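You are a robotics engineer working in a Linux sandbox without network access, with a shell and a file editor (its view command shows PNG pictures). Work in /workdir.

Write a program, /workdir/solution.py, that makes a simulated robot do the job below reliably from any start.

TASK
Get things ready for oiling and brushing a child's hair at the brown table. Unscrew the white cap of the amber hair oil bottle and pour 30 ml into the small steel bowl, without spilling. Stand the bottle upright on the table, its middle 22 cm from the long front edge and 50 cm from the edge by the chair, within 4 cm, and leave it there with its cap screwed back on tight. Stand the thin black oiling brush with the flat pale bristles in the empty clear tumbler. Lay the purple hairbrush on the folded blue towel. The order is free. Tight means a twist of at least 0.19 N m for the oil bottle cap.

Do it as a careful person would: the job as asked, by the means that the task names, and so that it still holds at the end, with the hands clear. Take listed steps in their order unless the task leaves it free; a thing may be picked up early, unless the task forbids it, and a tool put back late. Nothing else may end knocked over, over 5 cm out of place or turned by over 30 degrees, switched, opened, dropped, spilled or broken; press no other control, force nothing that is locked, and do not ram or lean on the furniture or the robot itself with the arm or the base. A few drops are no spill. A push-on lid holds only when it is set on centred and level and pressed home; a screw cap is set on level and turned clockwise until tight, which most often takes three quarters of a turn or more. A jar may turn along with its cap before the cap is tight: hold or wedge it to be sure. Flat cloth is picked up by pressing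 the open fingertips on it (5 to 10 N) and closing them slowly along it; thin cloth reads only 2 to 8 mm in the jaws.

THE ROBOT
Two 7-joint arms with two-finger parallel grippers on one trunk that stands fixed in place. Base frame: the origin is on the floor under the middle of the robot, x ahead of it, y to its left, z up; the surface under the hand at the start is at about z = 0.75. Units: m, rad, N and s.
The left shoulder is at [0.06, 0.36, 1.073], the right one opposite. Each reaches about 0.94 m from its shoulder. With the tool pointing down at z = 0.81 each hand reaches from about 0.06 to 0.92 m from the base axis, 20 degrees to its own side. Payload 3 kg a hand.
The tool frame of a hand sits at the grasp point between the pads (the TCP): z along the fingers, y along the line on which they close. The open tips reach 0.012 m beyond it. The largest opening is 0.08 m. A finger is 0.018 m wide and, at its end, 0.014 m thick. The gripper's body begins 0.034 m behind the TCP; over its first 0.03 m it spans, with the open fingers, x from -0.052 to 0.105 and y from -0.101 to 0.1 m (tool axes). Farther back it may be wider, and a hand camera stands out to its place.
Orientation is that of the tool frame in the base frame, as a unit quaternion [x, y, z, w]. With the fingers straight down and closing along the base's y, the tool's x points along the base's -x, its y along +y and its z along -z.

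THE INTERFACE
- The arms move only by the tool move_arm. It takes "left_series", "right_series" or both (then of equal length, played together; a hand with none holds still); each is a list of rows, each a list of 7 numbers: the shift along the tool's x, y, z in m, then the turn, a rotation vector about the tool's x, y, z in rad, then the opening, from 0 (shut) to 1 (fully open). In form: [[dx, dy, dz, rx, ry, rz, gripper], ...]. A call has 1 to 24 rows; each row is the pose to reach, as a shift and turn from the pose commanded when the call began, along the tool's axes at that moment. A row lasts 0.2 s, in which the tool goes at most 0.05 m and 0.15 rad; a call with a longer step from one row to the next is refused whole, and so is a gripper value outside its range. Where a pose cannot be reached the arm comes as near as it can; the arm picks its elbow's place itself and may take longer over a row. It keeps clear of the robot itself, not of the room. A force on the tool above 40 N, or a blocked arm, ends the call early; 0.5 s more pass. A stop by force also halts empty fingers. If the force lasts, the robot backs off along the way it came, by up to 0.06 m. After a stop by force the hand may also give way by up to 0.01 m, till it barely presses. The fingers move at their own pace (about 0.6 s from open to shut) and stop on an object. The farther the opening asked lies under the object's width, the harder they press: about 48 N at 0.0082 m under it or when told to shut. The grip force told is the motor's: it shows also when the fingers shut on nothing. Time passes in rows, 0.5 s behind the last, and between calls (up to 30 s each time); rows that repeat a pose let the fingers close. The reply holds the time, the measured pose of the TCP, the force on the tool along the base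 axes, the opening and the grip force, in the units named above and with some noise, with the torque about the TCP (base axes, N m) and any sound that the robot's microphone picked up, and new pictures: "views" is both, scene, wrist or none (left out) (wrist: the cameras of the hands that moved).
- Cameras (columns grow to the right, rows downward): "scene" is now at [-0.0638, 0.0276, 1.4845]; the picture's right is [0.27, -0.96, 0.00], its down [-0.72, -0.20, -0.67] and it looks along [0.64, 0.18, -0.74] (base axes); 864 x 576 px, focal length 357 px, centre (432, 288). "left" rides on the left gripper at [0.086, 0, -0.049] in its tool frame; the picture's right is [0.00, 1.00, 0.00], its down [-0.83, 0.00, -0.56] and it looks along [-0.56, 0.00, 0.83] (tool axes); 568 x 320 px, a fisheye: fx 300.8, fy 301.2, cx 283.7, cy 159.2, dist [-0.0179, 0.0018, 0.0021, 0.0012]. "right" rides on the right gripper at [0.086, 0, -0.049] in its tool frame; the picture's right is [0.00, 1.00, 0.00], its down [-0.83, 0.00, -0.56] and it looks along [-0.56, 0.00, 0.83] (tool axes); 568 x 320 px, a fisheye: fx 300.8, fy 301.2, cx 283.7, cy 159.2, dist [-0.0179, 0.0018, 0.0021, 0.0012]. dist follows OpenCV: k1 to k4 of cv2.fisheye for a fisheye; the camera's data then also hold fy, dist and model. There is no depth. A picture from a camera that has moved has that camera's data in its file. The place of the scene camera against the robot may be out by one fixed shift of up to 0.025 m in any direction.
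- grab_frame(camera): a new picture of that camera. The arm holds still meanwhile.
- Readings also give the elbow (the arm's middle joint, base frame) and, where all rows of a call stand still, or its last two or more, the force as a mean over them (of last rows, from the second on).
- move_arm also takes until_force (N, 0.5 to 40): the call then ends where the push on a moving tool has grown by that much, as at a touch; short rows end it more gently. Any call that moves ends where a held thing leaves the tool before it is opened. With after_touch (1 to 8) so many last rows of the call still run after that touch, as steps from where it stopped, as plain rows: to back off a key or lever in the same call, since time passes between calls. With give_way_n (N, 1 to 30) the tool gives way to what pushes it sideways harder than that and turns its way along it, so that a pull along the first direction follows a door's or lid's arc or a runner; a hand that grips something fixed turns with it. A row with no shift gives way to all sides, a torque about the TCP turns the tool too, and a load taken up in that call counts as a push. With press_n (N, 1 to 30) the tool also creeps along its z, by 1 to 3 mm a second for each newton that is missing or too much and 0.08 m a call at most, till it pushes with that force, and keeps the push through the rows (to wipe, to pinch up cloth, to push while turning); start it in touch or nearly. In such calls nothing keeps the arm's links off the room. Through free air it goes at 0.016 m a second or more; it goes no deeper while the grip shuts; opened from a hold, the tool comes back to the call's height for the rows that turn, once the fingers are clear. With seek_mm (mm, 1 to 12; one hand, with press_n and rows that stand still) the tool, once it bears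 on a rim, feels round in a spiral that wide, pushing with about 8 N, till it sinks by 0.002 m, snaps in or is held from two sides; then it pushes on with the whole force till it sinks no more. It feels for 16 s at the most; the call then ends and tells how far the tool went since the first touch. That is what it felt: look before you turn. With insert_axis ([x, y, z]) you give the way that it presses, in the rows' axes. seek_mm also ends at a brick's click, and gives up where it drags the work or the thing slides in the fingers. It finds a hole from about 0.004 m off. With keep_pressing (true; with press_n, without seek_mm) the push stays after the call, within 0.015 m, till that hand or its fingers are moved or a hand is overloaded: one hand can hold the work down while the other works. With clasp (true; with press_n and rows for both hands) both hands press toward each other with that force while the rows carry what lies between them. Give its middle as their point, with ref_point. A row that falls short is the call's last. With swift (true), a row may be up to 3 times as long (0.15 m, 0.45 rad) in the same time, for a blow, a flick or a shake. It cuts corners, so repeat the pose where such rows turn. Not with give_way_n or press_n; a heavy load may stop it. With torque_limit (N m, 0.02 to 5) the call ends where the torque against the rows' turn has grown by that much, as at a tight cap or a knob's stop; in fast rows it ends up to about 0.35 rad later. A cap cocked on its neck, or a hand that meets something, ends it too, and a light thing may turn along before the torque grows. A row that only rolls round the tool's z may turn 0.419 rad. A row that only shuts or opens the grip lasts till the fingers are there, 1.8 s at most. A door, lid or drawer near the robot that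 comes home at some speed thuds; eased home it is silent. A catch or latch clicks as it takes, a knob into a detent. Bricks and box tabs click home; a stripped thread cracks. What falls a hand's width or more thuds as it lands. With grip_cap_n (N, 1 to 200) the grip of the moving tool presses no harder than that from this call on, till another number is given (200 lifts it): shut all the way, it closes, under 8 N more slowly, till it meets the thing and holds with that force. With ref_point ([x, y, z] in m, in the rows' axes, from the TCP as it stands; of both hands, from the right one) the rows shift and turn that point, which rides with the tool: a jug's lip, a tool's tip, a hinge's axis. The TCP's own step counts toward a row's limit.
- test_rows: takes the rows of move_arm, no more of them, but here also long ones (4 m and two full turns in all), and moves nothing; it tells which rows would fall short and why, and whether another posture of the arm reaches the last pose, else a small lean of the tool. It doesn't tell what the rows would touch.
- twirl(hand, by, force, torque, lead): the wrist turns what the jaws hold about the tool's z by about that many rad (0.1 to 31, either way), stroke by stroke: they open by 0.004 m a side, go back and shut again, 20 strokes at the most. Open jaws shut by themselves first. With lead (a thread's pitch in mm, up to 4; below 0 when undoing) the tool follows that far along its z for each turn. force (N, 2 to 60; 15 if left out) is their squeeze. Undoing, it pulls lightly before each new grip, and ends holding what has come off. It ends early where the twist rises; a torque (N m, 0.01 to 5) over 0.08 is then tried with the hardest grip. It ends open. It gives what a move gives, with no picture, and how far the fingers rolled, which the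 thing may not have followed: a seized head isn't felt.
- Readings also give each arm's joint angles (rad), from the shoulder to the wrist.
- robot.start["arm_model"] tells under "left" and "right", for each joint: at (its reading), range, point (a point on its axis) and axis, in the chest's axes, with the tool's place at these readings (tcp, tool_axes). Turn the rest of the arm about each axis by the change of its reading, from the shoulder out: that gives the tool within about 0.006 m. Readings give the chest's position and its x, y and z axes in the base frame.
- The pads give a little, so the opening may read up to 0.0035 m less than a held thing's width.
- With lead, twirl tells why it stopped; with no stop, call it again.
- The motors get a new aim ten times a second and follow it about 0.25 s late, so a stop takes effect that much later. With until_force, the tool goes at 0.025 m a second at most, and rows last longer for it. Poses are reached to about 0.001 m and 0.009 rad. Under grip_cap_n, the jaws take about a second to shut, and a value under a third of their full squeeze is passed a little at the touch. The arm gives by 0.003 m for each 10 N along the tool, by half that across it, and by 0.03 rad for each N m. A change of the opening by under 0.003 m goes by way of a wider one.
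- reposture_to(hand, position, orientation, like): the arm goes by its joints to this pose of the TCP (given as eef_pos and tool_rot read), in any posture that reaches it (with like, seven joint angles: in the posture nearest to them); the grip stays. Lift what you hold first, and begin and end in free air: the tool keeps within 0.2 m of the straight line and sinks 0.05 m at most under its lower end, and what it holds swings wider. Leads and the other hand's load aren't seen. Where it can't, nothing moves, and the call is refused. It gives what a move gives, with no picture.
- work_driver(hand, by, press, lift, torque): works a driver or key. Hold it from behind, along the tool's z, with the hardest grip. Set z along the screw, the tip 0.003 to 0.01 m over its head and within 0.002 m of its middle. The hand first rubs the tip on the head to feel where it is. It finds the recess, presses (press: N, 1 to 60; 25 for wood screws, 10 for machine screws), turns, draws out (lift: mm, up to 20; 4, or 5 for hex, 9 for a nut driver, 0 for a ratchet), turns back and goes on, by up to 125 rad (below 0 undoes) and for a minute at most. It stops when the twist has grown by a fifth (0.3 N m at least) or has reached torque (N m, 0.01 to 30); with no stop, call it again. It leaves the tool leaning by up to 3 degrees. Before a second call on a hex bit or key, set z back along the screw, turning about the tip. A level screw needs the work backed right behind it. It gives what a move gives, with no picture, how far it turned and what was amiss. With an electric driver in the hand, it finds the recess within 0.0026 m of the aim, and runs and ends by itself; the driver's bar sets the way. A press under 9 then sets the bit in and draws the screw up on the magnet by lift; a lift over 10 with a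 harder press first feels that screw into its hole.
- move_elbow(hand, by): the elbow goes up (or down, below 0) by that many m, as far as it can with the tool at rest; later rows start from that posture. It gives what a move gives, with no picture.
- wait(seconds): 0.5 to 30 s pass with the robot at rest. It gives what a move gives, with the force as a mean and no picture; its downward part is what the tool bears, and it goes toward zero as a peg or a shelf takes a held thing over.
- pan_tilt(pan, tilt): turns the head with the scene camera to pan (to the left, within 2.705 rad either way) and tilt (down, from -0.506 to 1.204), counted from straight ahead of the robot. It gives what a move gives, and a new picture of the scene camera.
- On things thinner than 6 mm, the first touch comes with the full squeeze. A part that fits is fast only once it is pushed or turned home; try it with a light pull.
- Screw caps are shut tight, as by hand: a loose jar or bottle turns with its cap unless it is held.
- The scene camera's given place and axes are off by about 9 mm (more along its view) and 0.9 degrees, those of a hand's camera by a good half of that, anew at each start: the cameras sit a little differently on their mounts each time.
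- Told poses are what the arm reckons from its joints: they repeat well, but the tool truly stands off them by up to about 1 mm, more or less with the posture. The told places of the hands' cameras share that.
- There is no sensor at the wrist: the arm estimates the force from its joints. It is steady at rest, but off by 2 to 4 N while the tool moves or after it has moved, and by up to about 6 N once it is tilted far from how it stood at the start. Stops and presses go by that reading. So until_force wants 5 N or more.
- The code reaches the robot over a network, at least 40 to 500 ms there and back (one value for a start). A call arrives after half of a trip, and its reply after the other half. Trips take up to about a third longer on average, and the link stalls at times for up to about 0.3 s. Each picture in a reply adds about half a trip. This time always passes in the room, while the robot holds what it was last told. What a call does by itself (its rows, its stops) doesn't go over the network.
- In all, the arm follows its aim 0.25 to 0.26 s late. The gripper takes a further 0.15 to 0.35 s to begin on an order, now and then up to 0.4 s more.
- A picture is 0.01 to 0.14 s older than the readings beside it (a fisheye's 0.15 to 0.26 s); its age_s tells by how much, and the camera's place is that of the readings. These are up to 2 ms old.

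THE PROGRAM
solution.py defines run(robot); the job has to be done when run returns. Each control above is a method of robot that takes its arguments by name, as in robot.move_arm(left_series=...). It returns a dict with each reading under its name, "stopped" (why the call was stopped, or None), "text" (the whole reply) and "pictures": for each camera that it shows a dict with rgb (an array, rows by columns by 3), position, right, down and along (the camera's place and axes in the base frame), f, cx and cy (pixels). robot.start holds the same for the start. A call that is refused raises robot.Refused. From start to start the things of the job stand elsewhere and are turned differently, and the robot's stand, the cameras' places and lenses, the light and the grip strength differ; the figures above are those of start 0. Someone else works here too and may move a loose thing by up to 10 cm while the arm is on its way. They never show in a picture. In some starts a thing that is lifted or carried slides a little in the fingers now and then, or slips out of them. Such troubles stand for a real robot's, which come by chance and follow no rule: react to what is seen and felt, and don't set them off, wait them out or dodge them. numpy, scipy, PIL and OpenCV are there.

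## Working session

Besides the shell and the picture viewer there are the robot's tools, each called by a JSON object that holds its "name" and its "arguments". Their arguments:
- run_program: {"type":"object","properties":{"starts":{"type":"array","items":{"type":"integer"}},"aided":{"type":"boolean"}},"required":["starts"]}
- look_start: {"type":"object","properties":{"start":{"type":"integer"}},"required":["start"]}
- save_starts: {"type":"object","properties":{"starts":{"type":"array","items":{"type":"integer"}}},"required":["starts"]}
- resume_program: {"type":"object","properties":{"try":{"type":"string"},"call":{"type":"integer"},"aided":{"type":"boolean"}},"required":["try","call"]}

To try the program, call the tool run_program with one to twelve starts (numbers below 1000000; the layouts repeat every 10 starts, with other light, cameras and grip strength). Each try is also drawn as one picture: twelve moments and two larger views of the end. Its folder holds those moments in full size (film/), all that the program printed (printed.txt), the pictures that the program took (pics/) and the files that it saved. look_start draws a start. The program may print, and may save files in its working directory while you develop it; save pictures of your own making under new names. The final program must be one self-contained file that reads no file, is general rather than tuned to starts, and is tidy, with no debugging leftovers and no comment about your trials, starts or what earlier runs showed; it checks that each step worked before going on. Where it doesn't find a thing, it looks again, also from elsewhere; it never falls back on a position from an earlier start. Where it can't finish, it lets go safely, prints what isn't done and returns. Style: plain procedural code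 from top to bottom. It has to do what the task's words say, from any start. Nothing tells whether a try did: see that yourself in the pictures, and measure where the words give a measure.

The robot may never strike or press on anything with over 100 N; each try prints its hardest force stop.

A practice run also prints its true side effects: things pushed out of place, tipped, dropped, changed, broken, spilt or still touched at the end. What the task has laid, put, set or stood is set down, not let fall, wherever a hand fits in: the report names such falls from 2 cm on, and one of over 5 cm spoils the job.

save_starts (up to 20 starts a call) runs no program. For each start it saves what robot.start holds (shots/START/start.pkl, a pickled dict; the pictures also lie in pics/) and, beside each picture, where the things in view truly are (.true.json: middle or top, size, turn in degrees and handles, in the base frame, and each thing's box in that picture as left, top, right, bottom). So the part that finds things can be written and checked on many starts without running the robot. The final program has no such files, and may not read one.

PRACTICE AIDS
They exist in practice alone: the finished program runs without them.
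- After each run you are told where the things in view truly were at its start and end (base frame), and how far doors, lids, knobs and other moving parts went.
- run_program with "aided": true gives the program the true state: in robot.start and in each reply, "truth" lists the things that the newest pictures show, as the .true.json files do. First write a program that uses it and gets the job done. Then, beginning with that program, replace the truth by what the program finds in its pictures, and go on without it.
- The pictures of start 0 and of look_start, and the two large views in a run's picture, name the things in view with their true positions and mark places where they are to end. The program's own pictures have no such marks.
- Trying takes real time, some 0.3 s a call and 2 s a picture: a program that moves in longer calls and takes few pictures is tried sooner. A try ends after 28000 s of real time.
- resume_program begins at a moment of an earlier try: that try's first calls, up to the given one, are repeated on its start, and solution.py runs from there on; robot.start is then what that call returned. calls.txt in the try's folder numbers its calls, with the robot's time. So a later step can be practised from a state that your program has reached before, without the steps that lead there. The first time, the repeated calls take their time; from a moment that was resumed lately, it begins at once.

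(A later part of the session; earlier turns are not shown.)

```bash
cd /workdir; ls; ls runs; wc -l src/*.py; cat build.sh dl.sh devlog.py x3.py
```

```text
base.py
build.sh
dev.py
devlog.py
dl.sh
exp1.py
exp2.py
exp3.py
exp4.py
exp5.py
kin.py
mont.py
pics
runs
shots
show.py
solution.py
src
start0
summ.py
t1.py
t10.py
t11.py
t12.py
t13.py
t14.py
t15.py
t16.py
t17.py
t18.py
t19.py
t2.py
t20.py
t21.py
t22.py
t23.py
t24.py
t25.py
t26.py
t2b.py
t3.py
t4.py
t5.py
t6.py
t7.py
t8.py
t9.py
v
v_cam.py
x1.py
x2.py
x3.py
002_start1
003_start4
004_start4
005_start4
006_start0
007_start1
007_start2
007_start3
007_start4
007_start5
007_start6
007_start7
007_start8
007_start9
008_start5
009_start0
010_start0
011_start0
012_start0
   31 src/a_head.py
  217 src/b_cam.py
  154 src/c_find.py
  122 src/d_fit.py
  177 src/e_move.py
   57 src/f_look.py
  147 src/g_brush.py
  335 src/h_oil.py
   66 src/i_run.py
 1306 total
#!/bin/sh
cd /workdir; cat src/*.py > solution.py
for f in "$@"; do cat $f >> solution.py; done
python3 -c "import ast;ast.parse(open('solution.py').read())"; python3 -m pyflakes solution.py 2>/dev/null | head; wc -l solution.py
#!/bin/sh
# short dev log of a run: dl.sh RUN [from-time]
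awk -v t0=${2:-0} '$1>=t0' runs/$1*/dev.txt | sed -e 's/<genexpr><//; s/<[a-z_]*//; s/  */ /g; s/\[ /[/g; s/stopped in row //; s/the force on the tool changed by as much/touch/' | awk '{k=$2 $3; if(k==p && $3=="fit_round") next; p=k; print}' | cut -c1-${W:-150}


# ======== development logging (never part of the final file)
import pickle, sys, time
np.set_printoptions(precision=4, suppress=True, linewidth=220)
LOG, TRUTH, OUT = [], {}, open('dev.txt', 'w')
def say(*a):
    print('%6.1f' % NOW.get('clock', 0), *a, file=OUT, flush=True)
def caller(skip=('look', 'caller', 'mv', 'wrap', '<listcomp>', 'move', 'go', 'note', 'nt', 'rise', 'travel')):
    f, names = sys._getframe(1), []
    while f and f.f_code.co_name not in ('run', '_run') and len(names) < 2:
        if f.f_code.co_name not in skip: names.append(f.f_code.co_name)
        f = f.f_back
    return '<'.join(names)
_note, _make_view, _run = note, make_view, run
def nt(reply):
    for t in reply.get('truth') or []: TRUTH[t['name']] = t
    _note(reply)
    if reply.get('stopped'): say('STOP', caller(), reply['stopped'][:70], re.findall(r'rolled: \S+', reply['text']), NOW['left_eef_pos'], NOW['right_eef_pos'])
    if 'sound' in reply.get('text', '').lower(): say('SOUND', [l for l in reply['text'].split('\n') if 'sound' in l.lower()])
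    return reply
def mv(hand, picture, readings):
    v = _make_view(hand, picture, readings)
    LOG.append(dict(tag=caller(), pics={hand: dict(picture, rgb=cv2.imencode('.png', np.asarray(picture['rgb']))[1].tobytes())}, all=dict(TRUTH),
                    now={k: x for k, x in NOW.items() if k not in ('pictures', 'truth', 'text')}, places={k: x.copy() for k, x in PLACES.items()}))
    return v
note, make_view = nt, mv
NAMES = {'towel': 'folded hand towel', 'bottle': 'hair oil bottle', 'cap': 'oil bottle cap', 'bowl': 'steel oil bowl', 'laid hairbrush': 'hairbrush'}
def err(name, place):
    t = TRUTH.get(NAMES.get(name, name))
    return '' if t is None or place is None else 'err %s %.0f' % (np.round((place[:2] - t['centre'][:2]) * 1000, 1), wrapped(place[2] - t.get('yaw', 0)))
def spy(name, show):
    f = globals()[name]
    def wrap(*a, **k):
        t = time.process_time(); r = f(*a, **k); s = show(r, *a, **k)
        if s is not None: say('#%d' % (len(LOG) - 1), name, caller(), s, '' if time.process_time() - t < 1.5 else 'cpu %.1f' % (time.process_time() - t))
        return r
    globals()[name] = wrap
def fit_err(r, views, parts, *a):
    t = TRUTH.get('oil bottle cap' if len(parts) == 1 else 'hair oil bottle')
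    top = r[0] + 0.119 * r[1][:, 2]
    return '%s tilt %s q %.2f' % (top, np.round(np.degrees(r[1][:2, 2]), 1), r[2]) + ('' if t is None else ' err %s' % np.round((top - t['centre'] - (len(parts) > 1) * 0.058 * UP) * 1000, 1))
spy('match', lambda r, v, n, c, h: None if np.max(h) < 0.02 else '%s %s %.2f %s' % (n, r[0], r[1], err(n, r[0])))
spy('fit_round', lambda r, *a: fit_err(r, *a) if r[2] > 0.3 else None)
spy('calibrate', lambda r, v: '%s %s' % (r, MOUNT))
spy('choose', lambda r, robot, o, w: '%s %s of %d' % (w, r if not isinstance(r, tuple) or len(r) > 2 else (r[0], angles('left', *r)), len(o)))
spy('in_reach', lambda r, robot, hand, *g: None if r else '%s NO %s %s' % (hand, g[-1][0], angles(hand, *g[-1])))
spy('set_grip', lambda r, robot, hand, o, f=200: '%s %.2f -> %.4f %.1fN' % (hand, o, r, NOW[hand + '_grasp_force']) if o == 0 else None)
spy('read_oil', lambda r, robot: '%s tilt %.1f' % (r if r is None else round(r, 1), angles('right', *pose('right'))[1]))
spy('lower', lambda r, robot, hand, p, a, h: '%s z %.4f aim %.4f' % (r, pose(hand)[0][2], p[2]))
spy('cap_slide', lambda r, robot: '%.4f' % r)
spy('find_standing_brush', lambda r, *a: str(r))
_let_go = let_go
def let_go(robot):
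    say('TROUBLE', sys.exc_info()[1]); _let_go(robot)
def run(robot):
    try: (globals().get('experiment') or _run)(robot)
    finally:
        say('END', DONE); pickle.dump(LOG, open('log.pkl', 'wb'))
def experiment(robot):
    GRIP.update(left=1,right=0); note(robot.wait(seconds=0.5)); PLACES['tumbler']=np.array([0.676,0.046,0]); tip=np.array([-0.1445,0,0.008])
    print(pose('right')[0],angles('right',*pose('right')),NOW['right_joint angles'])
    def t(*goals):
        poses=[pose('right')]
        for g in goals: poses+=path('right',poses[-1],g,8)
        print(len(poses),robot.test_rows(right_series=rows('right',poses[1:]))['text'][:420])
    t(in_tumbler(tip,93,0.92),in_tumbler(tip,93,0.76))
    go(robot,'left',np.array([0.6,0.4,1.1]))
    t(in_tumbler(tip,93,0.92),in_tumbler(tip,93,0.76))
    t(in_tumbler(tip,120,0.92),in_tumbler(tip,120,0.76))
```

```bash
cd /workdir; cat src/a_head.py src/b_cam.py src/c_find.py
```

```text
"""Gets a table ready for oiling and brushing hair.

The hand cameras survey the table.  The hairbrush then goes onto the towel and the oiling
brush into the tumbler.  Last, the left hand passes the bottle to the right hand, unscrews the
cap and watches the bowl while the right hand pours, screws the cap back on and stands the
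bottle on its place.  Units are m, s, N and ml; angles are in degrees unless named otherwise.
"""
import re

import cv2
import numpy as np
from scipy.optimize import least_squares
from scipy.spatial.transform import Rotation as Rot

TABLE = 0.75
OIL_WANTED = 30.0
BOTTLE_PLACE = np.array([0.22, 0.497])      # from the front edge and from the edge by the chair
UP = np.array([0.0, 0.0, 1.0])
HANDS = ('left', 'right')

NOW = {}        # the newest readings
GRIP = {}       # the opening last asked of each hand
HELD = {}       # what each hand has taken, and the pose in which it took it
MOUNT = {}      # shift and turn of each hand camera against its told pose
PLACES = {}     # x, y and heading of the things, as last seen
DONE = set()    # the parts of the task that are done


class Trouble(Exception):
    """A step could not be done."""


# ---------------------------------------------------------------- cameras

def ramp(values, none, full):
    return np.clip((values - none) / (full - none), 0, 1).astype(np.float32)


def softened(errors):
    """Errors shrunk so that gross ones count little in a least-squares fit."""
    return np.sign(errors) * np.sqrt(np.log1p(errors ** 2))


def above_surroundings(values, spread):
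    """How far values lie above the median round them; this takes out glare and shadow."""
    coded = np.clip(values * 127 / spread + 128, 0, 255).astype(np.uint8)
    return values - (cv2.medianBlur(coded, 121) - 127.5) * spread / 127


def make_view(hand, picture, readings):
    """A hand camera's picture with its told pose, its lens and its maps of the telling colours."""
    rgb = np.ascontiguousarray(picture['rgb']).astype(np.float32)
    logs = np.log(cv2.GaussianBlur(rgb, (0, 0), 0.7) + 10)
    red, blue = logs[..., 0] - logs[..., 1], logs[..., 2] - logs[..., 1]
    light = logs.mean(2) - np.median(logs[:230].mean(2))
    grey = ramp(np.abs(red), 0.17, 0.07) * ramp(np.abs(blue + 0.03), 0.25, 0.15)
    lighter, redder = above_surroundings(light, 2.0), above_surroundings(red, 0.5)
    axes = np.array([picture['right'], picture['down'], picture['along']]).T
    return dict(hand=hand, rgb=rgb, opening=readings[hand + '_opening'],
                tcp=np.array(readings[hand + '_eef_pos'], float),
                tool=Rot.from_quat(readings[hand + '_tool_rot']).as_matrix(),
                told_at=np.array(picture['position'], float), told_axes=Rot.from_matrix(axes).as_matrix(),
                focal=np.array([picture['f'], picture['fy']]),
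                centre=np.array([picture['cx'], picture['cy']]), dist=np.array(picture['dist'], float),
                light=light, grey=grey, pale=ramp(light, -0.1, 0.8) * ramp(red, 0.25, 0.12),
                black=grey * ramp(redder, -0.02, -0.09) * ramp(lighter, 0.45, 0.2),
                bristly=ramp(lighter, 0.15, 0.6) * ramp(red, 0.25, 0.12), hollow=ramp(light, -0.3, -1.3),
                purple=ramp(red, 0.05, 0.2) * ramp(blue, 0.1, 0.4),
                blue=ramp(red, -0.04, -0.16) * ramp(blue, 0.1, 0.25),
                amber=ramp(red, 0.28, 0.44) * ramp(blue, -0.28, -0.55),
                wood=ramp(red, 0.08, 0.15) * ramp(blue, -0.5, -0.35) * ramp(light, 0.7, 0.4),
                oil=-blue - 0.7 * red, hidden=np.zeros_like(light))


def hide_hairbrush(view):
    """Marks the part of a view that the hairbrush covers as telling nothing."""
    purple = cv2.morphologyEx((view['purple'] > 0.5).astype(np.uint8), cv2.MORPH_OPEN, np.ones((3, 3)))
    if purple.any():
        cv2.fillConvexPoly(view['hidden'], cv2.convexHull(cv2.findNonZero(purple)), 1.0)
        view['hidden'] = cv2.dilate(view['hidden'], np.ones((11, 11)))


def camera_pose(view, mount=None):
    """Place and axes of the camera, corrected for how it sits on its mount."""
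    mount = MOUNT[view['hand']] if mount is None else mount
    axes = view['told_axes']
    return view['told_at'] + axes @ mount[:3], axes @ Rot.from_rotvec(mount[3:]).as_matrix()


def lens_factor(view, angle):
    a2, k = angle * angle, view['dist']
    return 1 + a2 * (k[0] + a2 * (k[1] + a2 * (k[2] + a2 * k[3])))


def project(view, points, mount=None):
    """Pixels of base-frame points."""
    at, axes = camera_pose(view, mount)
    local = (np.asarray(points) - at) @ axes
    off_axis = np.hypot(local[..., 0], local[..., 1]) + 1e-12
    angle = np.arctan2(off_axis, local[..., 2])
    scale = angle * lens_factor(view, np.minimum(angle, 1.3)) / off_axis
    return view['centre'] + view['focal'] * local[..., :2] * scale[..., None]


def sample(image, pixels):
    """Values of an image at sub-pixel places."""
    flat = np.asarray(pixels, np.float32).reshape(-1, 2)
    padded = np.resize(flat, (len(flat) // 1024 + 1, 1024, 2))
    values = cv2.remap(image, padded, None, cv2.INTER_LINEAR, borderMode=cv2.BORDER_REPLICATE)
    return values.reshape(-1, *image.shape[2:])[:len(flat)].reshape(pixels.shape[:-1] + image.shape[2:])


def in_picture(view, pixels):
    return ((pixels > 2) & (pixels < np.array(view['rgb'].shape[1::-1]) - 3)).all(-1)


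def finger_corners(view):
    """Base-frame places of the corners where the black pads meet the grey fingers."""
    side = view['opening'] / 2 + 0.00985
    return view['tcp'] + np.array([[0.009, -side, -0.00406], [0.009, side, -0.00406]]) @ view['tool'].T


def in_sight(view, pixels):
    """Inside the picture and not behind the hand's own fingers."""
    (left, row), (right, _) = project(view, finger_corners(view))
    u, below = pixels[..., 0], pixels[..., 1] - row
    outside = np.maximum(left - u, u - right)
    return in_picture(view, pixels) & ~((below > -45) & (outside > -54) & (outside < 65 + 1.2 * below))


def grid(centre, half, cell):
    """Square-celled grid of base x (rows) and y (columns) round a centre."""
    counts = np.round(np.broadcast_to(half, 2) / cell)
    xs, ys = (centre[i] + np.arange(-counts[i], counts[i] + 1) * cell for i in (0, 1))
    return np.stack(np.meshgrid(xs, ys, indexing='ij'), -1)


def lifted(xy, z):
    xy = np.asarray(xy, float)[..., :2]
    return np.concatenate([xy, np.broadcast_to(z, xy.shape[:-1])[..., None]], -1)


def plan_view(view, kind, cells, z):
    """One of a view's maps laid onto the level plane at height z, and how well it is seen there."""
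    points = lifted(cells, z)
    pixels = project(view, points)
    rays = camera_pose(view)[0] - points
    steepness = rays[..., 2] / np.linalg.norm(rays, axis=-1)
    seen = in_sight(view, pixels) * (1 - sample(view['hidden'], pixels))
    return sample(view[kind], pixels), seen * ramp(steepness, 0.45, 1.0) ** 2


def peak_offset(three):
    """Sub-sample place of a peak from the three values round it."""
    return 0.5 * (three[0] - three[2]) / np.minimum(three[0] - 2 * three[1] + three[2], -1e-9)


def best_match(image, patch):
    """Sub-pixel row and column of a patch's best place in an image, its score and its sharpness."""
    score = cv2.matchTemplate(image, patch, cv2.TM_CCOEFF_NORMED)
    r, c = np.unravel_index(score.argmax(), score.shape)
    if not (0 < r < score.shape[0] - 1 and 0 < c < score.shape[1] - 1):
        return None, 0, 0
    near = score[r - 1:r + 2, c - 1:c + 2]
    twist = (near[0, 0] + near[2, 2] - near[0, 2] - near[2, 0]) / 4
    bend = -np.array([[np.diff(near[:, 1], 2)[0], twist], [twist, np.diff(near[1], 2)[0]]])
    slope = np.array([near[2, 1] - near[0, 1], near[1, 2] - near[1, 0]]) / 2
    sharpness = np.linalg.eigvalsh(bend)[0]
    if sharpness < 0.01:
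        return None, 0, 0
    return np.array([r, c]) + np.linalg.solve(bend, slope), score[r, c], sharpness


def see_finger_corners(views):
    """Pixels of the two finger corners in one camera's views, or None."""
    steady = np.median([view['rgb'].mean(2) for view in views], axis=0).astype(np.float32)
    down, across = np.mgrid[-8:9, -8:9]
    found = []
    for side, guess in zip((1, -1), project(views[0], finger_corners(views[0]))):
        inside_pad = np.minimum(0.927 * side * across + 0.375 * down, 0.809 * side * across - 0.588 * down)
        u, v = np.round(guess).astype(int) - 50
        place, score, _ = best_match(steady[v:v + 101, u:u + 101], ramp(inside_pad, 1, -1))
        if score < 0.8:
            return None
        found.append(place[::-1] + (u + 8, v + 8))
    return np.array(found)


def match_views(views, reach):
    """Pairs of rays, in their cameras' axes, to the same small marks on the table."""
    cell, half = 0.0015, 8
    span = half + reach
    cells = grid((0.6, 0.0), (0.3, 0.55), cell)
    maps = []
    for view in views:
        light, weight = plan_view(view, 'light', cells, TABLE)
        seen = cv2.erode((weight > 0.2).astype(np.uint8), np.ones((2 * span + 1,) * 2), borderValue=0)
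        maps.append((light - cv2.GaussianBlur(light, (0, 0), 6), seen))
    poses = [camera_pose(view) for view in views]
    index, rays = [], []
    for i, (first, seen) in enumerate(maps):
        corners = cv2.goodFeaturesToTrack(first, 200, 0.002, 8, mask=seen, blockSize=9)
        for c, r in [] if corners is None else corners[:, 0].astype(int):
            for j, (second, also_seen) in enumerate(maps):
                if j == i or not also_seen[r, c]:
                    continue
                place, score, sharpness = best_match(second[r - span:r + span + 1, c - span:c + span + 1],
                                                     first[r - half:r + half + 1, c - half:c + half + 1])
                if score > 0.8 and sharpness > 0.035:
                    spots = cells[r, c], cells[r, c] + (place - reach) * cell
                    index.append((i, j))
                    rays.append([(lifted(spot, TABLE) - poses[k][0]) @ poses[k][1]
                                 for k, spot in zip((i, j), spots)])
    return np.array(index, int).reshape(-1, 2), np.array(rays).reshape(-1, 2, 3)


def calibrate(views):
    """Finds how the cameras sit on the hands, from the fingers and from marks seen in several views."""
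    own = {hand: [view for view in views if view['hand'] == hand] for hand in HANDS}
    corners = {hand: see_finger_corners(own[hand]) for hand in HANDS}

    def misfit(x):
        mounts = dict(zip(HANDS, x.reshape(2, 6)))
        poses = [camera_pose(view, mounts[view['hand']]) for view in views]
        at, axes = (np.array(part)[index] for part in zip(*poses))
        ways = np.einsum('nsij,nsj->nsi', axes, rays)
        slope = ways[..., :2] / ways[..., 2:]
        spots = at[..., :2] + slope * (TABLE - at[..., 2:])
        gap, parallax = spots[:, 0] - spots[:, 1], slope[:, 0] - slope[:, 1]
        size = np.linalg.norm(parallax, axis=1) + 1e-9
        across = (gap[:, 0] * parallax[:, 1] - gap[:, 1] * parallax[:, 0]) / size
        along = (gap * parallax).sum(1) / size + 0.002 * size
        marks = np.r_[across, along * 0.001 / np.hypot(0.001, 0.006 * size)] / 0.001
        parts = [softened(marks) * np.sqrt(100 / (len(index) + 100)), x / 0.007]
        for hand in HANDS:
            if corners[hand] is not None:
                pixels = [project(view, finger_corners(view), mounts[hand]) for view in own[hand]]
                parts.append((np.mean(pixels, axis=0) - corners[hand]).ravel() / 0.5)
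        return np.concatenate(parts)

    index, rays = np.zeros((0, 2), int), np.zeros((0, 2, 3))
    for reach in (None, 8, 4):
        if reach:
            index, rays = match_views(views, reach)
        fit = least_squares(misfit, np.r_[MOUNT['left'], MOUNT['right']], x_scale=0.005, max_nfev=40)
        MOUNT.update(zip(HANDS, fit.x.reshape(2, 6)))
    return len(index) > 100 and all(corners[hand] is not None for hand in HANDS)


# ---------------------------------------------------------------- finding things on the table

def sides(xs, half_widths, inset=0.0, count=12):
    """Points along both sides of a shape that is symmetric about its x axis."""
    x = np.linspace(xs[0], xs[-1], count)
    y = np.interp(x, xs, half_widths) - inset
    return np.r_[np.c_[x, y], np.c_[x, -y]]


def box(x0, x1, half_width, count=8):
    ends = sides([-half_width, half_width], [(x1 - x0) / 2] * 2, count=count)[:, ::-1] + ((x0 + x1) / 2, 0)
    return np.r_[sides([x0, x1], [half_width] * 2, count=count), ends]


def ring(radius, count=32):
    angles = np.arange(count) * 2 * np.pi / count
    return radius * np.c_[np.cos(angles), np.sin(angles)]


def corner(inset):
    """Points along the table's front and right edges, as seen from the bottle's place on it."""
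    return np.r_[np.c_[np.full(40, inset), np.linspace(0.03, 0.9, 40)],
                 np.c_[np.linspace(0.03, 0.45, 40), np.full(40, inset)]] - BOTTLE_PLACE


HANDLE = [-0.105, -0.07, -0.02, 0.005], [0.0125, 0.014, 0.0115, 0.027]
PADDLE = [0.02, 0.055, 0.10], [0.03, 0.034, 0.027]
TAIL = [-0.08, 0.02, 0.043, 0.052], [0.003, 0.006, 0.017, 0.017]

# For each thing: the headings to try, the least score that counts as found, and what it looks
# like from above: (colour map, height, points in its own axes, weight).  Its x points to its head.
LOOKS = {
    'table': (np.arange(-12, 13, 2), 0.4, [
        ('wood', TABLE, corner(0.004), 0.5), ('wood', TABLE, corner(0.02), 0.5),
        ('wood', TABLE, corner(-0.004), -0.5), ('wood', TABLE, corner(-0.02), -0.5)]),
    'towel': (np.arange(0, 180, 10), 0.5, [
        ('blue', 0.8, box(-0.09, 0.09, 0.06), 0.5), ('blue', 0.8, box(-0.11, 0.11, 0.08), 0.5),
        ('blue', 0.8, box(-0.125, 0.125, 0.094), -0.3), ('blue', 0.8, box(-0.145, 0.145, 0.114), -0.3)]),
    'hairbrush': (np.arange(0, 360, 6), 0.45, [
        ('purple', 0.763, sides(*HANDLE, 0.003), 0.7), ('purple', 0.763, sides(*HANDLE, -0.003), -0.7),
        ('purple', 0.763, sides(*PADDLE, 0.003), 0.15), ('purple', 0.763, sides(*PADDLE, -0.004), -0.15),
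        ('purple', 0.763, np.array([[-0.113, 0.0]]), 0.15), ('purple', 0.763, np.array([[-0.121, 0.0]]), -0.15)]),
    'oiling brush': (np.arange(0, 360, 5), 0.4, [
        ('bristly', 0.754, box(0.059, 0.081, 0.014, 4), 0.5), ('bristly', 0.754, box(0.053, 0.087, 0.02, 4), -0.5),
        ('black', 0.754, sides(*TAIL, 0.0025), 0.5), ('black', 0.754, sides(*TAIL, -0.003), -0.5)]),
    'bottle': ([0], 0.5, [
        ('amber', 0.845, ring(0.019), 0.7), ('amber', 0.845, ring(0.028), -0.5),
        ('pale', 0.878, ring(0.009), 0.6), ('pale', 0.878, ring(0.018), -0.4)]),
    'open bottle': ([0], 0.45, [
        ('amber', 0.845, ring(0.019), 0.8), ('amber', 0.845, ring(0.028), -0.6), ('hollow', 0.872, ring(0.004), 0.2)]),
    'cap': ([0], 0.5, [
        ('bristly', 0.764, np.r_[ring(0.004, 8), ring(0.009, 16)], 1.0), ('bristly', 0.764, ring(0.021), -1.0)]),
    'fallen bottle': (np.arange(0, 360, 8), 0.45, [
        ('amber', 0.772, box(0.02, 0.035, 0.016, 4), 0.4), ('amber', 0.772, box(-0.057, -0.052, 0.016, 4), 0.2),
        ('amber', 0.772, box(-0.068, 0.06, 0.028), -0.5),
        ('pale', 0.772, box(0.051, 0.065, 0.008, 4), 0.4), ('pale', 0.772, box(0.042, 0.075, 0.018, 4), -0.4)]),
    'bowl': ([0], 0.45, [
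        ('grey', 0.788, ring(0.037), 0.6), ('grey', 0.788, ring(0.02), 0.4), ('grey', 0.788, ring(0.045), -0.6),
        ('grey', 0.788, ring(0.055), -0.4)]),
    'tumbler': ([0], 0.55, None),
}
LOOKS['laid hairbrush'] = *LOOKS['hairbrush'][:2], [(kind, z + 0.055, points, weight)
                                                    for kind, z, points, weight in LOOKS['hairbrush'][2]]


def turned(points, heading):
    c, s = np.cos(np.radians(heading)), np.sin(np.radians(heading))
    x, y = np.moveaxis(np.asarray(points, float)[..., :2], -1, 0)
    return np.stack([c * x - s * y, s * x + c * y], -1)


def fused(views, kind, cells, z):
    """The views' joint map of one colour on a level plane, times how surely it is seen; and that."""
    maps, weights = (np.array(part) for part in zip(*[plan_view(view, kind, cells, z) for view in views]))
    sure = np.minimum(weights.sum(0) / 0.05, 1)
    mean = (maps * weights).sum(0) / (weights.sum(0) + 1e-6)
    return cv2.GaussianBlur(np.dstack([mean * sure, sure]).astype(np.float32), (0, 0), 0.8)


def best_place(views, layers, centre, half, headings, cell, stride):
    """Slides and turns a thing's look over an area; gives the best place and its score."""
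    edge = int(max(np.linalg.norm(layer[2], axis=1).max() for layer in layers) / cell) + 2
    cells = grid(centre, np.asarray(half) + edge * cell, cell)
    rows, columns = np.array(cells.shape[:2]) - 2 * edge
    maps = {key: fused(views, key[0], cells, key[1]) for key in {layer[:2] for layer in layers}}
    best = None, -np.inf
    for heading in headings:
        score = 0
        for kind, z, points, weight in layers:
            starts = np.round(turned(points, heading) / cell).astype(int) + edge
            total = sum(maps[kind, z][r:r + rows:stride, c:c + columns:stride] for r, c in starts)
            doubt = 0.15 * (len(points) - total[..., 1])
            score = score + weight * (total[..., 0] + doubt * (weight < 0)) / (total[..., 1] + doubt)
        r, c = np.unravel_index(score.argmax(), score.shape)
        if score[r, c] > best[1]:
            best = np.r_[cells[edge + r * stride, edge + c * stride], heading], score[r, c]
    return best


def match(views, name, centre, half):
    """The place and heading at which a thing fits the views best, and its score."""
    if name == 'tumbler':
        return match_tumbler(views, centre, half)
    headings, _, layers = LOOKS[name]
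    cell = 0.004 if name in ('table', 'towel') else 0.002
    place, _ = best_place(views, layers, centre, half, headings, cell, 2)
    near = np.unique(place[2] + np.ptp(headings[:2]) * np.linspace(-1, 1, 13))
    return best_place(views, layers, place, 5 * cell, near, cell / 2, 1)


def match_tumbler(views, centre, half):
    """The clear tumbler shows from above as a thin dark ring: its rim."""
    cell, size = 0.001, 39
    cells = grid(centre, np.asarray(half) + 0.045, cell)
    scores = []
    for view in views:
        light, weight = plan_view(view, 'light', cells, 0.842)
        light = cv2.GaussianBlur(light, (0, 0), 0.8)
        score = np.zeros_like(light)
        for way in ring(1.0, 36)[:18]:
            r, c = np.round(3.4 * way).astype(int)
            beside = np.minimum(np.roll(light, (r, c), (0, 1)), np.roll(light, (-r, -c), (0, 1)))
            line = cv2.dilate(ramp(beside - light, 0.02, 0.15) * (weight > 0.2), np.ones((3, 3)))
            r, c = np.round(size * way).astype(int)
            score += np.roll(line, (r, c), (0, 1)) + np.roll(line, (-r, -c), (0, 1))
        scores.append(cv2.dilate(score / 36, np.ones((3, 3))))
    joint = cv2.GaussianBlur(np.sort(scores, axis=0)[-2:].mean(0), (0, 0), 1.0)
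    best = np.unravel_index(joint.argmax(), joint.shape)
    return np.r_[cells[best], 0.0], joint[best]


def find(views, name, centre=(0.58, 0.0), half=(0.4, 0.72)):
    """Where in an area the views show a thing (x, y and heading), or None."""
    place, score = match(views, name, centre, half)
    return place if score > LOOKS[name][1] else None


def find_standing_brush(view, tumbler):
    """The heading toward which the oiling brush's black tail leans out of the tumbler, or None."""
    best = None, 0.3
    lengths = np.linspace(0.1, 0.155, 12)[:, None]
    for heading in range(0, 360, 4):
        way = turned((1, 0), heading)
        for lean in np.radians(np.arange(24, 42, 3)):
            tail = lifted(tumbler[:2] + 0.035 * way, 0.842) + (lengths - 0.098) * lifted(np.sin(lean) * way, np.cos(lean))
            beside = np.cross(tail[-1] - tail[0], camera_pose(view)[0] - tail[0])
            beside *= 0.009 / np.linalg.norm(beside)
            black = [sample(view['black'], project(view, tail + k * beside)) for k in (-1, 0, 1)]
            score = np.mean(black[1] - np.maximum(black[0], black[2]))
            if score > best[1]:
                best = heading, score
    return best[0]
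```

```bash
cd /workdir; cat src/d_fit.py src/e_move.py src/f_look.py
```

```text
# ---------------------------------------------------------------- fitting round things closely

# Profiles (height along the axis, radius) and the colour map that each part shows up in.
SHOULDER = 'amber', [(0.078, 0.0213), (0.094, 0.0213), (0.099, 0.0203), (0.102, 0.018), (0.105, 0.0125)]
MOUTH = 'hollow', [(0.1215, 0), (0.1215, 0.0081), (0.122, 0.0081), (0.122, 0)]
CAP = 'pale', [(0.108, 0), (0.108, 0.012), (0.129, 0.012), (0.13, 0.011), (0.13, 0)]
BOWL_WALL = np.array([(0.002, 0.008), (0.002, 0.02), (0.006, 0.026), (0.012, 0.029), (0.02, 0.0325), (0.03, 0.037)])


def outline(profile, eye):
    """Points of a turned part on its outline as seen from eye, and their outward directions."""
    corners = np.array(profile, float)
    line = np.concatenate([np.linspace(a, b, int(np.linalg.norm(b - a) / 0.003) + 1, endpoint=False)
                           for a, b in zip(corners, corners[1:])] + [corners[-1:]])
    middle, step = (line[1:] + line[:-1]) / 2, np.diff(line, axis=0)
    step /= np.linalg.norm(step, axis=1, keepdims=True)
    spokes = ring(1.0, 72)
    points = lifted(middle[:, 1, None, None] * spokes, middle[:, :1])
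    normals = lifted(step[:, 0, None, None] * spokes, -step[:, 1:])
    facing = ((eye - points) * normals).sum(-1)
    found = []
    for axis, other in ((0, lifted(line[1:, 1, None, None] * spokes, line[1:, :1])), (1, None)):
        beyond = np.roll(facing, -1, axis)
        share = (np.abs(facing) / (np.abs(facing) + np.abs(beyond) + 1e-12))[..., None]
        flips = facing * beyond < 0
        if axis == 0:
            flips[-1] = False
        else:
            other = points + share * (np.roll(points, -1, 1) - points)
        found.append((other[flips], (normals + share * (np.roll(normals, -1, axis) - normals))[flips]))
    points, ways = (np.concatenate(part) for part in zip(*found))
    return points, ways / np.linalg.norm(ways, axis=1, keepdims=True)


def find_edges(view, kind, points, ways, reach):
    """Where the picture has the edges that are expected at these points: pixels, normals, found."""
    pixels = project(view, points)
    normals = (project(view, points + 0.0005 * ways) - pixels) / 0.0005
    scale = np.linalg.norm(normals, axis=1)
    normals /= scale[:, None]
    span = np.maximum(scale * reach, 2.0)
    steps = np.arange(-2 * int(span.max()) - 6, 2 * int(span.max()) + 7) / 2
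    lines = pixels[:, None] + steps[:, None] * normals[:, None]
    beside = normals[:, None, ::-1] * (1, -1)
    colour = sum(sample(view['rgb'], lines + k * beside) for k in (-1, 0, 1)) / 3
    shows = sample(view[kind], lines)
    strength = (np.linalg.norm(colour[:, 6:-4] - colour[:, 4:-6], axis=-1)
                + np.linalg.norm(colour[:, 7:-3] - colour[:, 3:-7], axis=-1))
    drop = shows[:, :-10] - shows[:, 10:]
    rating = np.sqrt(strength) * np.clip(drop, 0, 0.5) * (np.abs(steps[5:-5]) <= span[:, None])
    rows, best = np.arange(len(points)), np.clip(rating.argmax(1), 1, rating.shape[1] - 2)
    offset = steps[5 + best] + np.clip(peak_offset([strength[rows, best + k] for k in (-1, 0, 1)]), -1, 1) / 2
    found = (drop[rows, best] > 0.25) & (strength[rows, best] > 6)
    return pixels + offset[:, None] * normals, normals, found


def fit_round(views, parts, base, axes, freedom, reaches=(0.006, 0.003, 0.0015, 0.001)):
    """Moves a round thing until its outline lies on the edges in the pictures.

    Its axis is the z of axes, through base.  Freedom tells how far it may be off, in shifts along
    and turns (rad) about these axes.  Gives the new base and axes and the share of the outline found.
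    """
    def moved(x):
        turn = axes @ Rot.from_rotvec(x[3:] * freedom[3:]).as_matrix()
        return base + axes @ (x[:3] * freedom[:3]) + (axes - turn) @ middle, turn

    def gaps(x):
        at, turn = moved(x)
        return np.concatenate([((project(view, at + points @ turn.T) - edges) * normals).sum(1)
                               for view, points, edges, normals in marks])

    freedom, x = np.array(freedom, float), np.zeros(6)
    middle = np.mean([corner[0] for _, profile in parts for corner in profile]) * UP
    for reach in reaches:
        at, turn = moved(x)
        marks, expected = [], 1
        for view in views:
            for kind, profile in parts:
                points, ways = outline(profile, (camera_pose(view)[0] - at) @ turn)
                shown = in_picture(view, project(view, at + points @ turn.T))
                if shown.any():
                    points, ways = points[shown], ways[shown]
                    edges, normals, found = find_edges(view, kind, at + points @ turn.T, ways @ turn.T, reach)
                    marks.append((view, points[found], edges[found], normals[found]))
                    expected += len(points)
        if sum(len(mark[1]) for mark in marks) < 12:
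            return base, axes, 0.0
        slack = 0.6 + reach / 0.002
        x = least_squares(lambda x: np.r_[softened(gaps(x) / slack) * slack / 2, x], x).x
    return *moved(x), (np.abs(gaps(x)) < 1.5).sum() / expected


def arc(view, centre, middle, half):
    """Level directions on an arc round a centre; its middle is counted from the side far from the camera."""
    away = centre[:2] - camera_pose(view)[0][:2]
    return turned((1, 0), np.degrees(np.arctan2(away[1], away[0])) + middle + np.linspace(-half, half, 51))


def fit_bowl(view, centre):
    """The bowl's middle, from the bright line of its near rim; None if that is not close by."""
    spokes = arc(view, centre, 180, 85)
    for half, cell in ((0.008, 0.0005), (0.001, 0.0001)):
        places = grid(centre, half, cell).reshape(-1, 1, 2)
        rim, outside = (sample(view['light'], project(view, lifted(places + radius * spokes, 0.7875)))
                        for radius in (0.041, 0.043))
        score = np.clip(rim - outside, -0.3, 0.3).mean(1)
        centre = places[score.argmax(), 0]
    return centre if score.max() > 0.1 else None


def oil_in_bowl(view, centre):
    """The oil in the bowl in ml, from how far up the far wall its tint reaches."""
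    seen_at = BOWL_WALL @ (0.8, 1)
    steps = np.arange(seen_at[0], seen_at[-1], 0.0002)
    height, radius = (np.interp(steps, seen_at, column) for column in BOWL_WALL.T)
    wall = lifted(centre + radius[:, None, None] * arc(view, centre, 0, 80), TABLE + height[:, None])
    tint = sample(view['oil'], project(view, wall)).mean(1)
    drop = np.convolve(tint, np.r_[-np.ones(15), 0, np.ones(15)] / 15, 'valid')
    volume = np.cumsum(np.pi * radius ** 2 * np.gradient(height)) * 1e6
    return volume[drop.argmax() + 15] if drop.max() > 0.018 else 0.0


# ---------------------------------------------------------------- moving the arms

LEVEL = np.array([[0.0, 0, 1], [0, -1, 0], [1, 0, 0]])      # tool axes with the fingers ahead, camera on top
SIDE = {'left': 1, 'right': -1}
OTHER = {'left': 'right', 'right': 'left'}
CRUISE = 0.97       # a hand at this height clears everything on the table

# Outlines and heights of the things that a hand must keep clear of.
SOLIDS = {
    'bottle': (ring(0.022, 16), (0.76, 0.79, 0.82, 0.85, 0.88)),
    'bowl': (ring(0.042), (0.77, 0.788)),
    'tumbler': (ring(0.04), (0.76, 0.8, 0.842)),
    'towel': (box(-0.119, 0.119, 0.088, 16), (0.77, 0.805)),
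    'hairbrush': (np.r_[sides(*HANDLE), sides(*PADDLE)], (0.76, 0.785)),
    'cap': (ring(0.013, 8), (0.76, 0.772)),
    'standing brush': (box(0.04, 0.08, 0.012, 4), (0.87, 0.905)),
}


def note(reply):
    NOW.update(reply)
    return reply


def pose(hand):
    return np.array(NOW[hand + '_eef_pos'], float), Rot.from_quat(NOW[hand + '_tool_rot']).as_matrix()


def holding(hand):
    """The name of what a hand holds, or None."""
    gripping = GRIP[hand] == 0 and NOW[hand + '_opening'] > 0.003
    return HELD[hand][0] if gripping and hand in HELD else None


def tool(heading, pitch=90.0, bank=0.0):
    """Tool axes with the fingers pitched down from a heading; at 90 the camera stands out toward it."""
    return Rot.from_euler('ZXY', [heading, bank, pitch], degrees=True).as_matrix() @ LEVEL


def toward(heading, distance=1.0):
    return lifted(turned((distance, 0), heading), 0)


def wrapped(angle):
    return (angle + 180) % 360 - 180


def bearing(hand, place):
    """The heading from a hand's shoulder to a place."""
    return np.degrees(np.arctan2(place[1] - 0.36 * SIDE[hand], place[0] - 0.06))


def angles(hand, place, axes):
    """Heading, pitch and bank of tool axes, with the heading counted within the wrist's range."""
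    heading, bank, pitch = Rot.from_matrix(axes @ LEVEL.T).as_euler('ZXY', degrees=True)
    middle = bearing(hand, place) - SIDE[hand] * (90 + 1.5 * np.clip(pitch, 0, 90))
    return np.array([middle + wrapped(heading - middle), pitch, bank])


def path(hand, start, goal, speed):
    """Poses along the straight way between two poses; at speed 1 they are the longest rows allowed."""
    first, last = angles(hand, *start), angles(hand, *goal)
    if Rot.from_matrix(start[1].T @ goal[1]).magnitude() < 0.5:
        last[0] = first[0] + wrapped(last[0] - first[0])
    length = max(np.linalg.norm(goal[0] - start[0]) / 0.045, np.abs(last - first).sum() / 8)
    return [(start[0] + share * (goal[0] - start[0]), tool(*(first + share * (last - first))))
            for share in np.linspace(0, 1, int(length / speed) + 2)[1:]]


def rows(hand, poses):
    here, now = pose(hand)
    return [np.r_[now.T @ (place - here), Rot.from_matrix(now.T @ axes).as_rotvec(), GRIP[hand]].tolist()
            for place, axes in poses]


def in_reach(robot, hand, *goals):
    """Whether a hand can go through these poses, one after the other."""
    poses = [pose(hand)]
    for goal in goals:
        poses += path(hand, poses[-1], goal, 8)
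    try:
        return 'every row is in reach' in robot.test_rows(**{hand + '_series': rows(hand, poses[1:25])})['text']
    except robot.Refused:
        return False


def move(robot, goals, speed=1.0, touch=None):
    """Takes hands straight to their goal poses.  With touch (N) it tells whether they met something."""
    options = {'until_force': touch} if touch else {}
    for _ in range(8):
        paths = {hand: path(hand, pose(hand), goal, speed) for hand, goal in goals.items()}
        count = max(len(poses) for poses in paths.values())
        series = {hand + '_series': rows(hand, (poses + poses[-1:] * count)[:min(count, 24)])
                  for hand, poses in paths.items()}
        stopped = note(robot.move_arm(**series, **options))['stopped']
        if stopped and touch and 'as much as was asked' in stopped:
            return True
        if stopped:
            raise Trouble(stopped)
        if count <= 24:
            break
    for hand, (place, axes) in goals.items():
        here, now = pose(hand)
        if np.linalg.norm(here - place) > 0.012 or Rot.from_matrix(now.T @ axes).magnitude() > 0.08:
            raise Trouble(f'the {hand} hand did not get to its goal')
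    return False


def go(robot, hand, place, axes=None, speed=1.0, touch=None):
    return move(robot, {hand: (place, pose(hand)[1] if axes is None else axes)}, speed, touch)


def rise(robot, hand, height, speed=1.0):
    if pose(hand)[0][2] < height - 0.005:
        go(robot, hand, lifted(pose(hand)[0], height), speed=speed)


def travel(robot, hand, place, axes, height=CRUISE, speed=1.0):
    """Goes to a pose by way of a safe height."""
    rise(robot, hand, height, speed)
    go(robot, hand, lifted(place, max(height, place[2])), axes, speed)
    if place[2] < height:
        go(robot, hand, place, axes, speed)


def lower(robot, hand, place, axes, highest):
    """Goes down gently to a pose or to a touch, which must not come above the height given."""
    for _ in range(3):
        touched = go(robot, hand, place, axes, touch=6)
        if pose(hand)[0][2] < highest:
            return touched
    raise Trouble(f'something is in the way of the {hand} hand')


def set_grip(robot, hand, opening, force=200):
    """Opens or shuts a hand (0 to 1) and gives the gap between its pads."""
    GRIP[hand] = opening
    note(robot.move_arm(**{hand + '_series': [[0] * 6 + [opening]] * 3}, grip_cap_n=force))
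    return NOW[hand + '_opening']


def park(robot, hand):
    """Takes an empty hand out of the way, with its arm in the posture of the start."""
    place = np.array([0.45, 0.42 * SIDE[hand], 1.1])
    travel(robot, hand, place, tool(180), 1.04)
    try:
        note(robot.reposture_to(hand=hand, position=place.tolist(), orientation=[0.0, 1.0, 0.0, 0.0],
                                like=list(robot.start[hand + '_joint angles'])))
    except robot.Refused:
        pass


def solid_points(skip):
    points = [np.array([[9.0, 9.0, 0.0]])]
    for name, (outline, heights) in SOLIDS.items():
        if name in PLACES and name != skip:
            points += [lifted(PLACES[name][:2] + turned(outline, PLACES[name][2]), z) for z in heights]
    return np.concatenate(points)


def clearance(place, axes, opening, skip=None):
    """The least gap between a hand in this pose and the things on the table, counted up to 2 cm."""
    points = (solid_points(skip) - place) @ axes
    fingers = 0.04 * opening + 0.02
    boxes = (((-0.036, -0.102, -0.3), (0.036, 0.102, -0.034)), ((-0.054, -0.032, -0.3), (0.106, 0.032, -0.034)),
             ((-0.07, -0.07, -0.3), (0.07, 0.07, -0.11)), ((-0.01, -fingers, -0.1), (0.01, fingers, 0.012)))
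    return min(0.02, *(np.maximum(low - points, points - high).max(1).min() for low, high in boxes))


def choose(robot, options, what):
    """Of the options (cost, hand, poses, choice), the cheapest one whose poses are in reach."""
    for _, hand, poses, choice in sorted(options, key=lambda option: option[0])[:24]:
        if in_reach(robot, hand, *poses):
            return choice
    raise Trouble('there is no clear way to ' + what)


# ---------------------------------------------------------------- looking

# Poses (x, y, z, heading, pitch) of the left and the right hand for the survey.
SURVEY = [((0.40, 0.25, 1.06, 180, 80), (0.40, -0.25, 1.06, 180, 80)),
          ((0.50, 0.24, 1.04, 130, 100), (0.50, -0.22, 1.04, 230, 100)),
          ((0.60, 0.30, 1.06, 90, 62), (0.55, -0.32, 1.06, 270, 65)),
          ((0.68, 0.20, 1.08, 20, 62), (0.66, -0.16, 1.08, 340, 62)),
          ((0.70, 0.10, 1.08, 100, 70), (0.48, -0.30, 1.05, 200, 75))]


def look(robot, *hands):
    """Lets the hands settle and gives their cameras' views."""
    reply = note(robot.move_arm(**{hand + '_series': [[0] * 6 + [GRIP[hand]]] for hand in hands}, views='wrist'))
    return [make_view(hand, reply['pictures'][hand], reply) for hand in hands]


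def survey(robot, attempt):
    """Looks over the whole table, from other places at each attempt, and notes where the things are."""
    shift = toward(120 * attempt, 0.04 * min(attempt, 1))
    views = []
    GRIP.update(left=1.0, right=1.0)
    for stop in SURVEY:
        move(robot, {hand: (np.array(spot[:3]) + shift, tool(*spot[3:])) for hand, spot in zip(HANDS, stop)})
        views += look(robot, *HANDS)
    for hand in HANDS:
        park(robot, hand)
    if 'cameras' not in DONE and calibrate(views):
        DONE.add('cameras')
    for name in ('table', 'towel', 'hairbrush', 'tumbler', 'oiling brush', 'bowl', 'bottle', 'fallen bottle'):
        if name not in DONE:
            PLACES.pop(name, None)
            place = find(views, name, half=(0.25, 0.3)) if name == 'table' else find(views, name)
            if place is not None:
                PLACES[name] = place


def need(*names):
    for name in names:
        if name not in PLACES:
            raise Trouble(f'the {name} is not to be seen')


def look_again(robot, hand, name, reach=0.14):
    """Notes where a hand's camera shows a thing now; tells whether it has stayed where it was."""
    views = look(robot, hand)
    if name == 'towel':
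        hide_hairbrush(views[0])
    before = PLACES[name]
    (near, near_score), (far, far_score) = (match(views, name, before, half) for half in (0.012, reach))
    place, score = (far, far_score) if far_score > near_score + 0.05 else (near, near_score)
    if score < LOOKS[name][1]:
        raise Trouble(f'the {name} is no longer to be seen')
    PLACES[name] = place
    turn = wrapped(2 * (place[2] - before[2])) / 2 if name == 'towel' else wrapped(place[2] - before[2])
    return np.linalg.norm(place[:2] - before[:2]) < 0.015 and abs(turn) < 10
```

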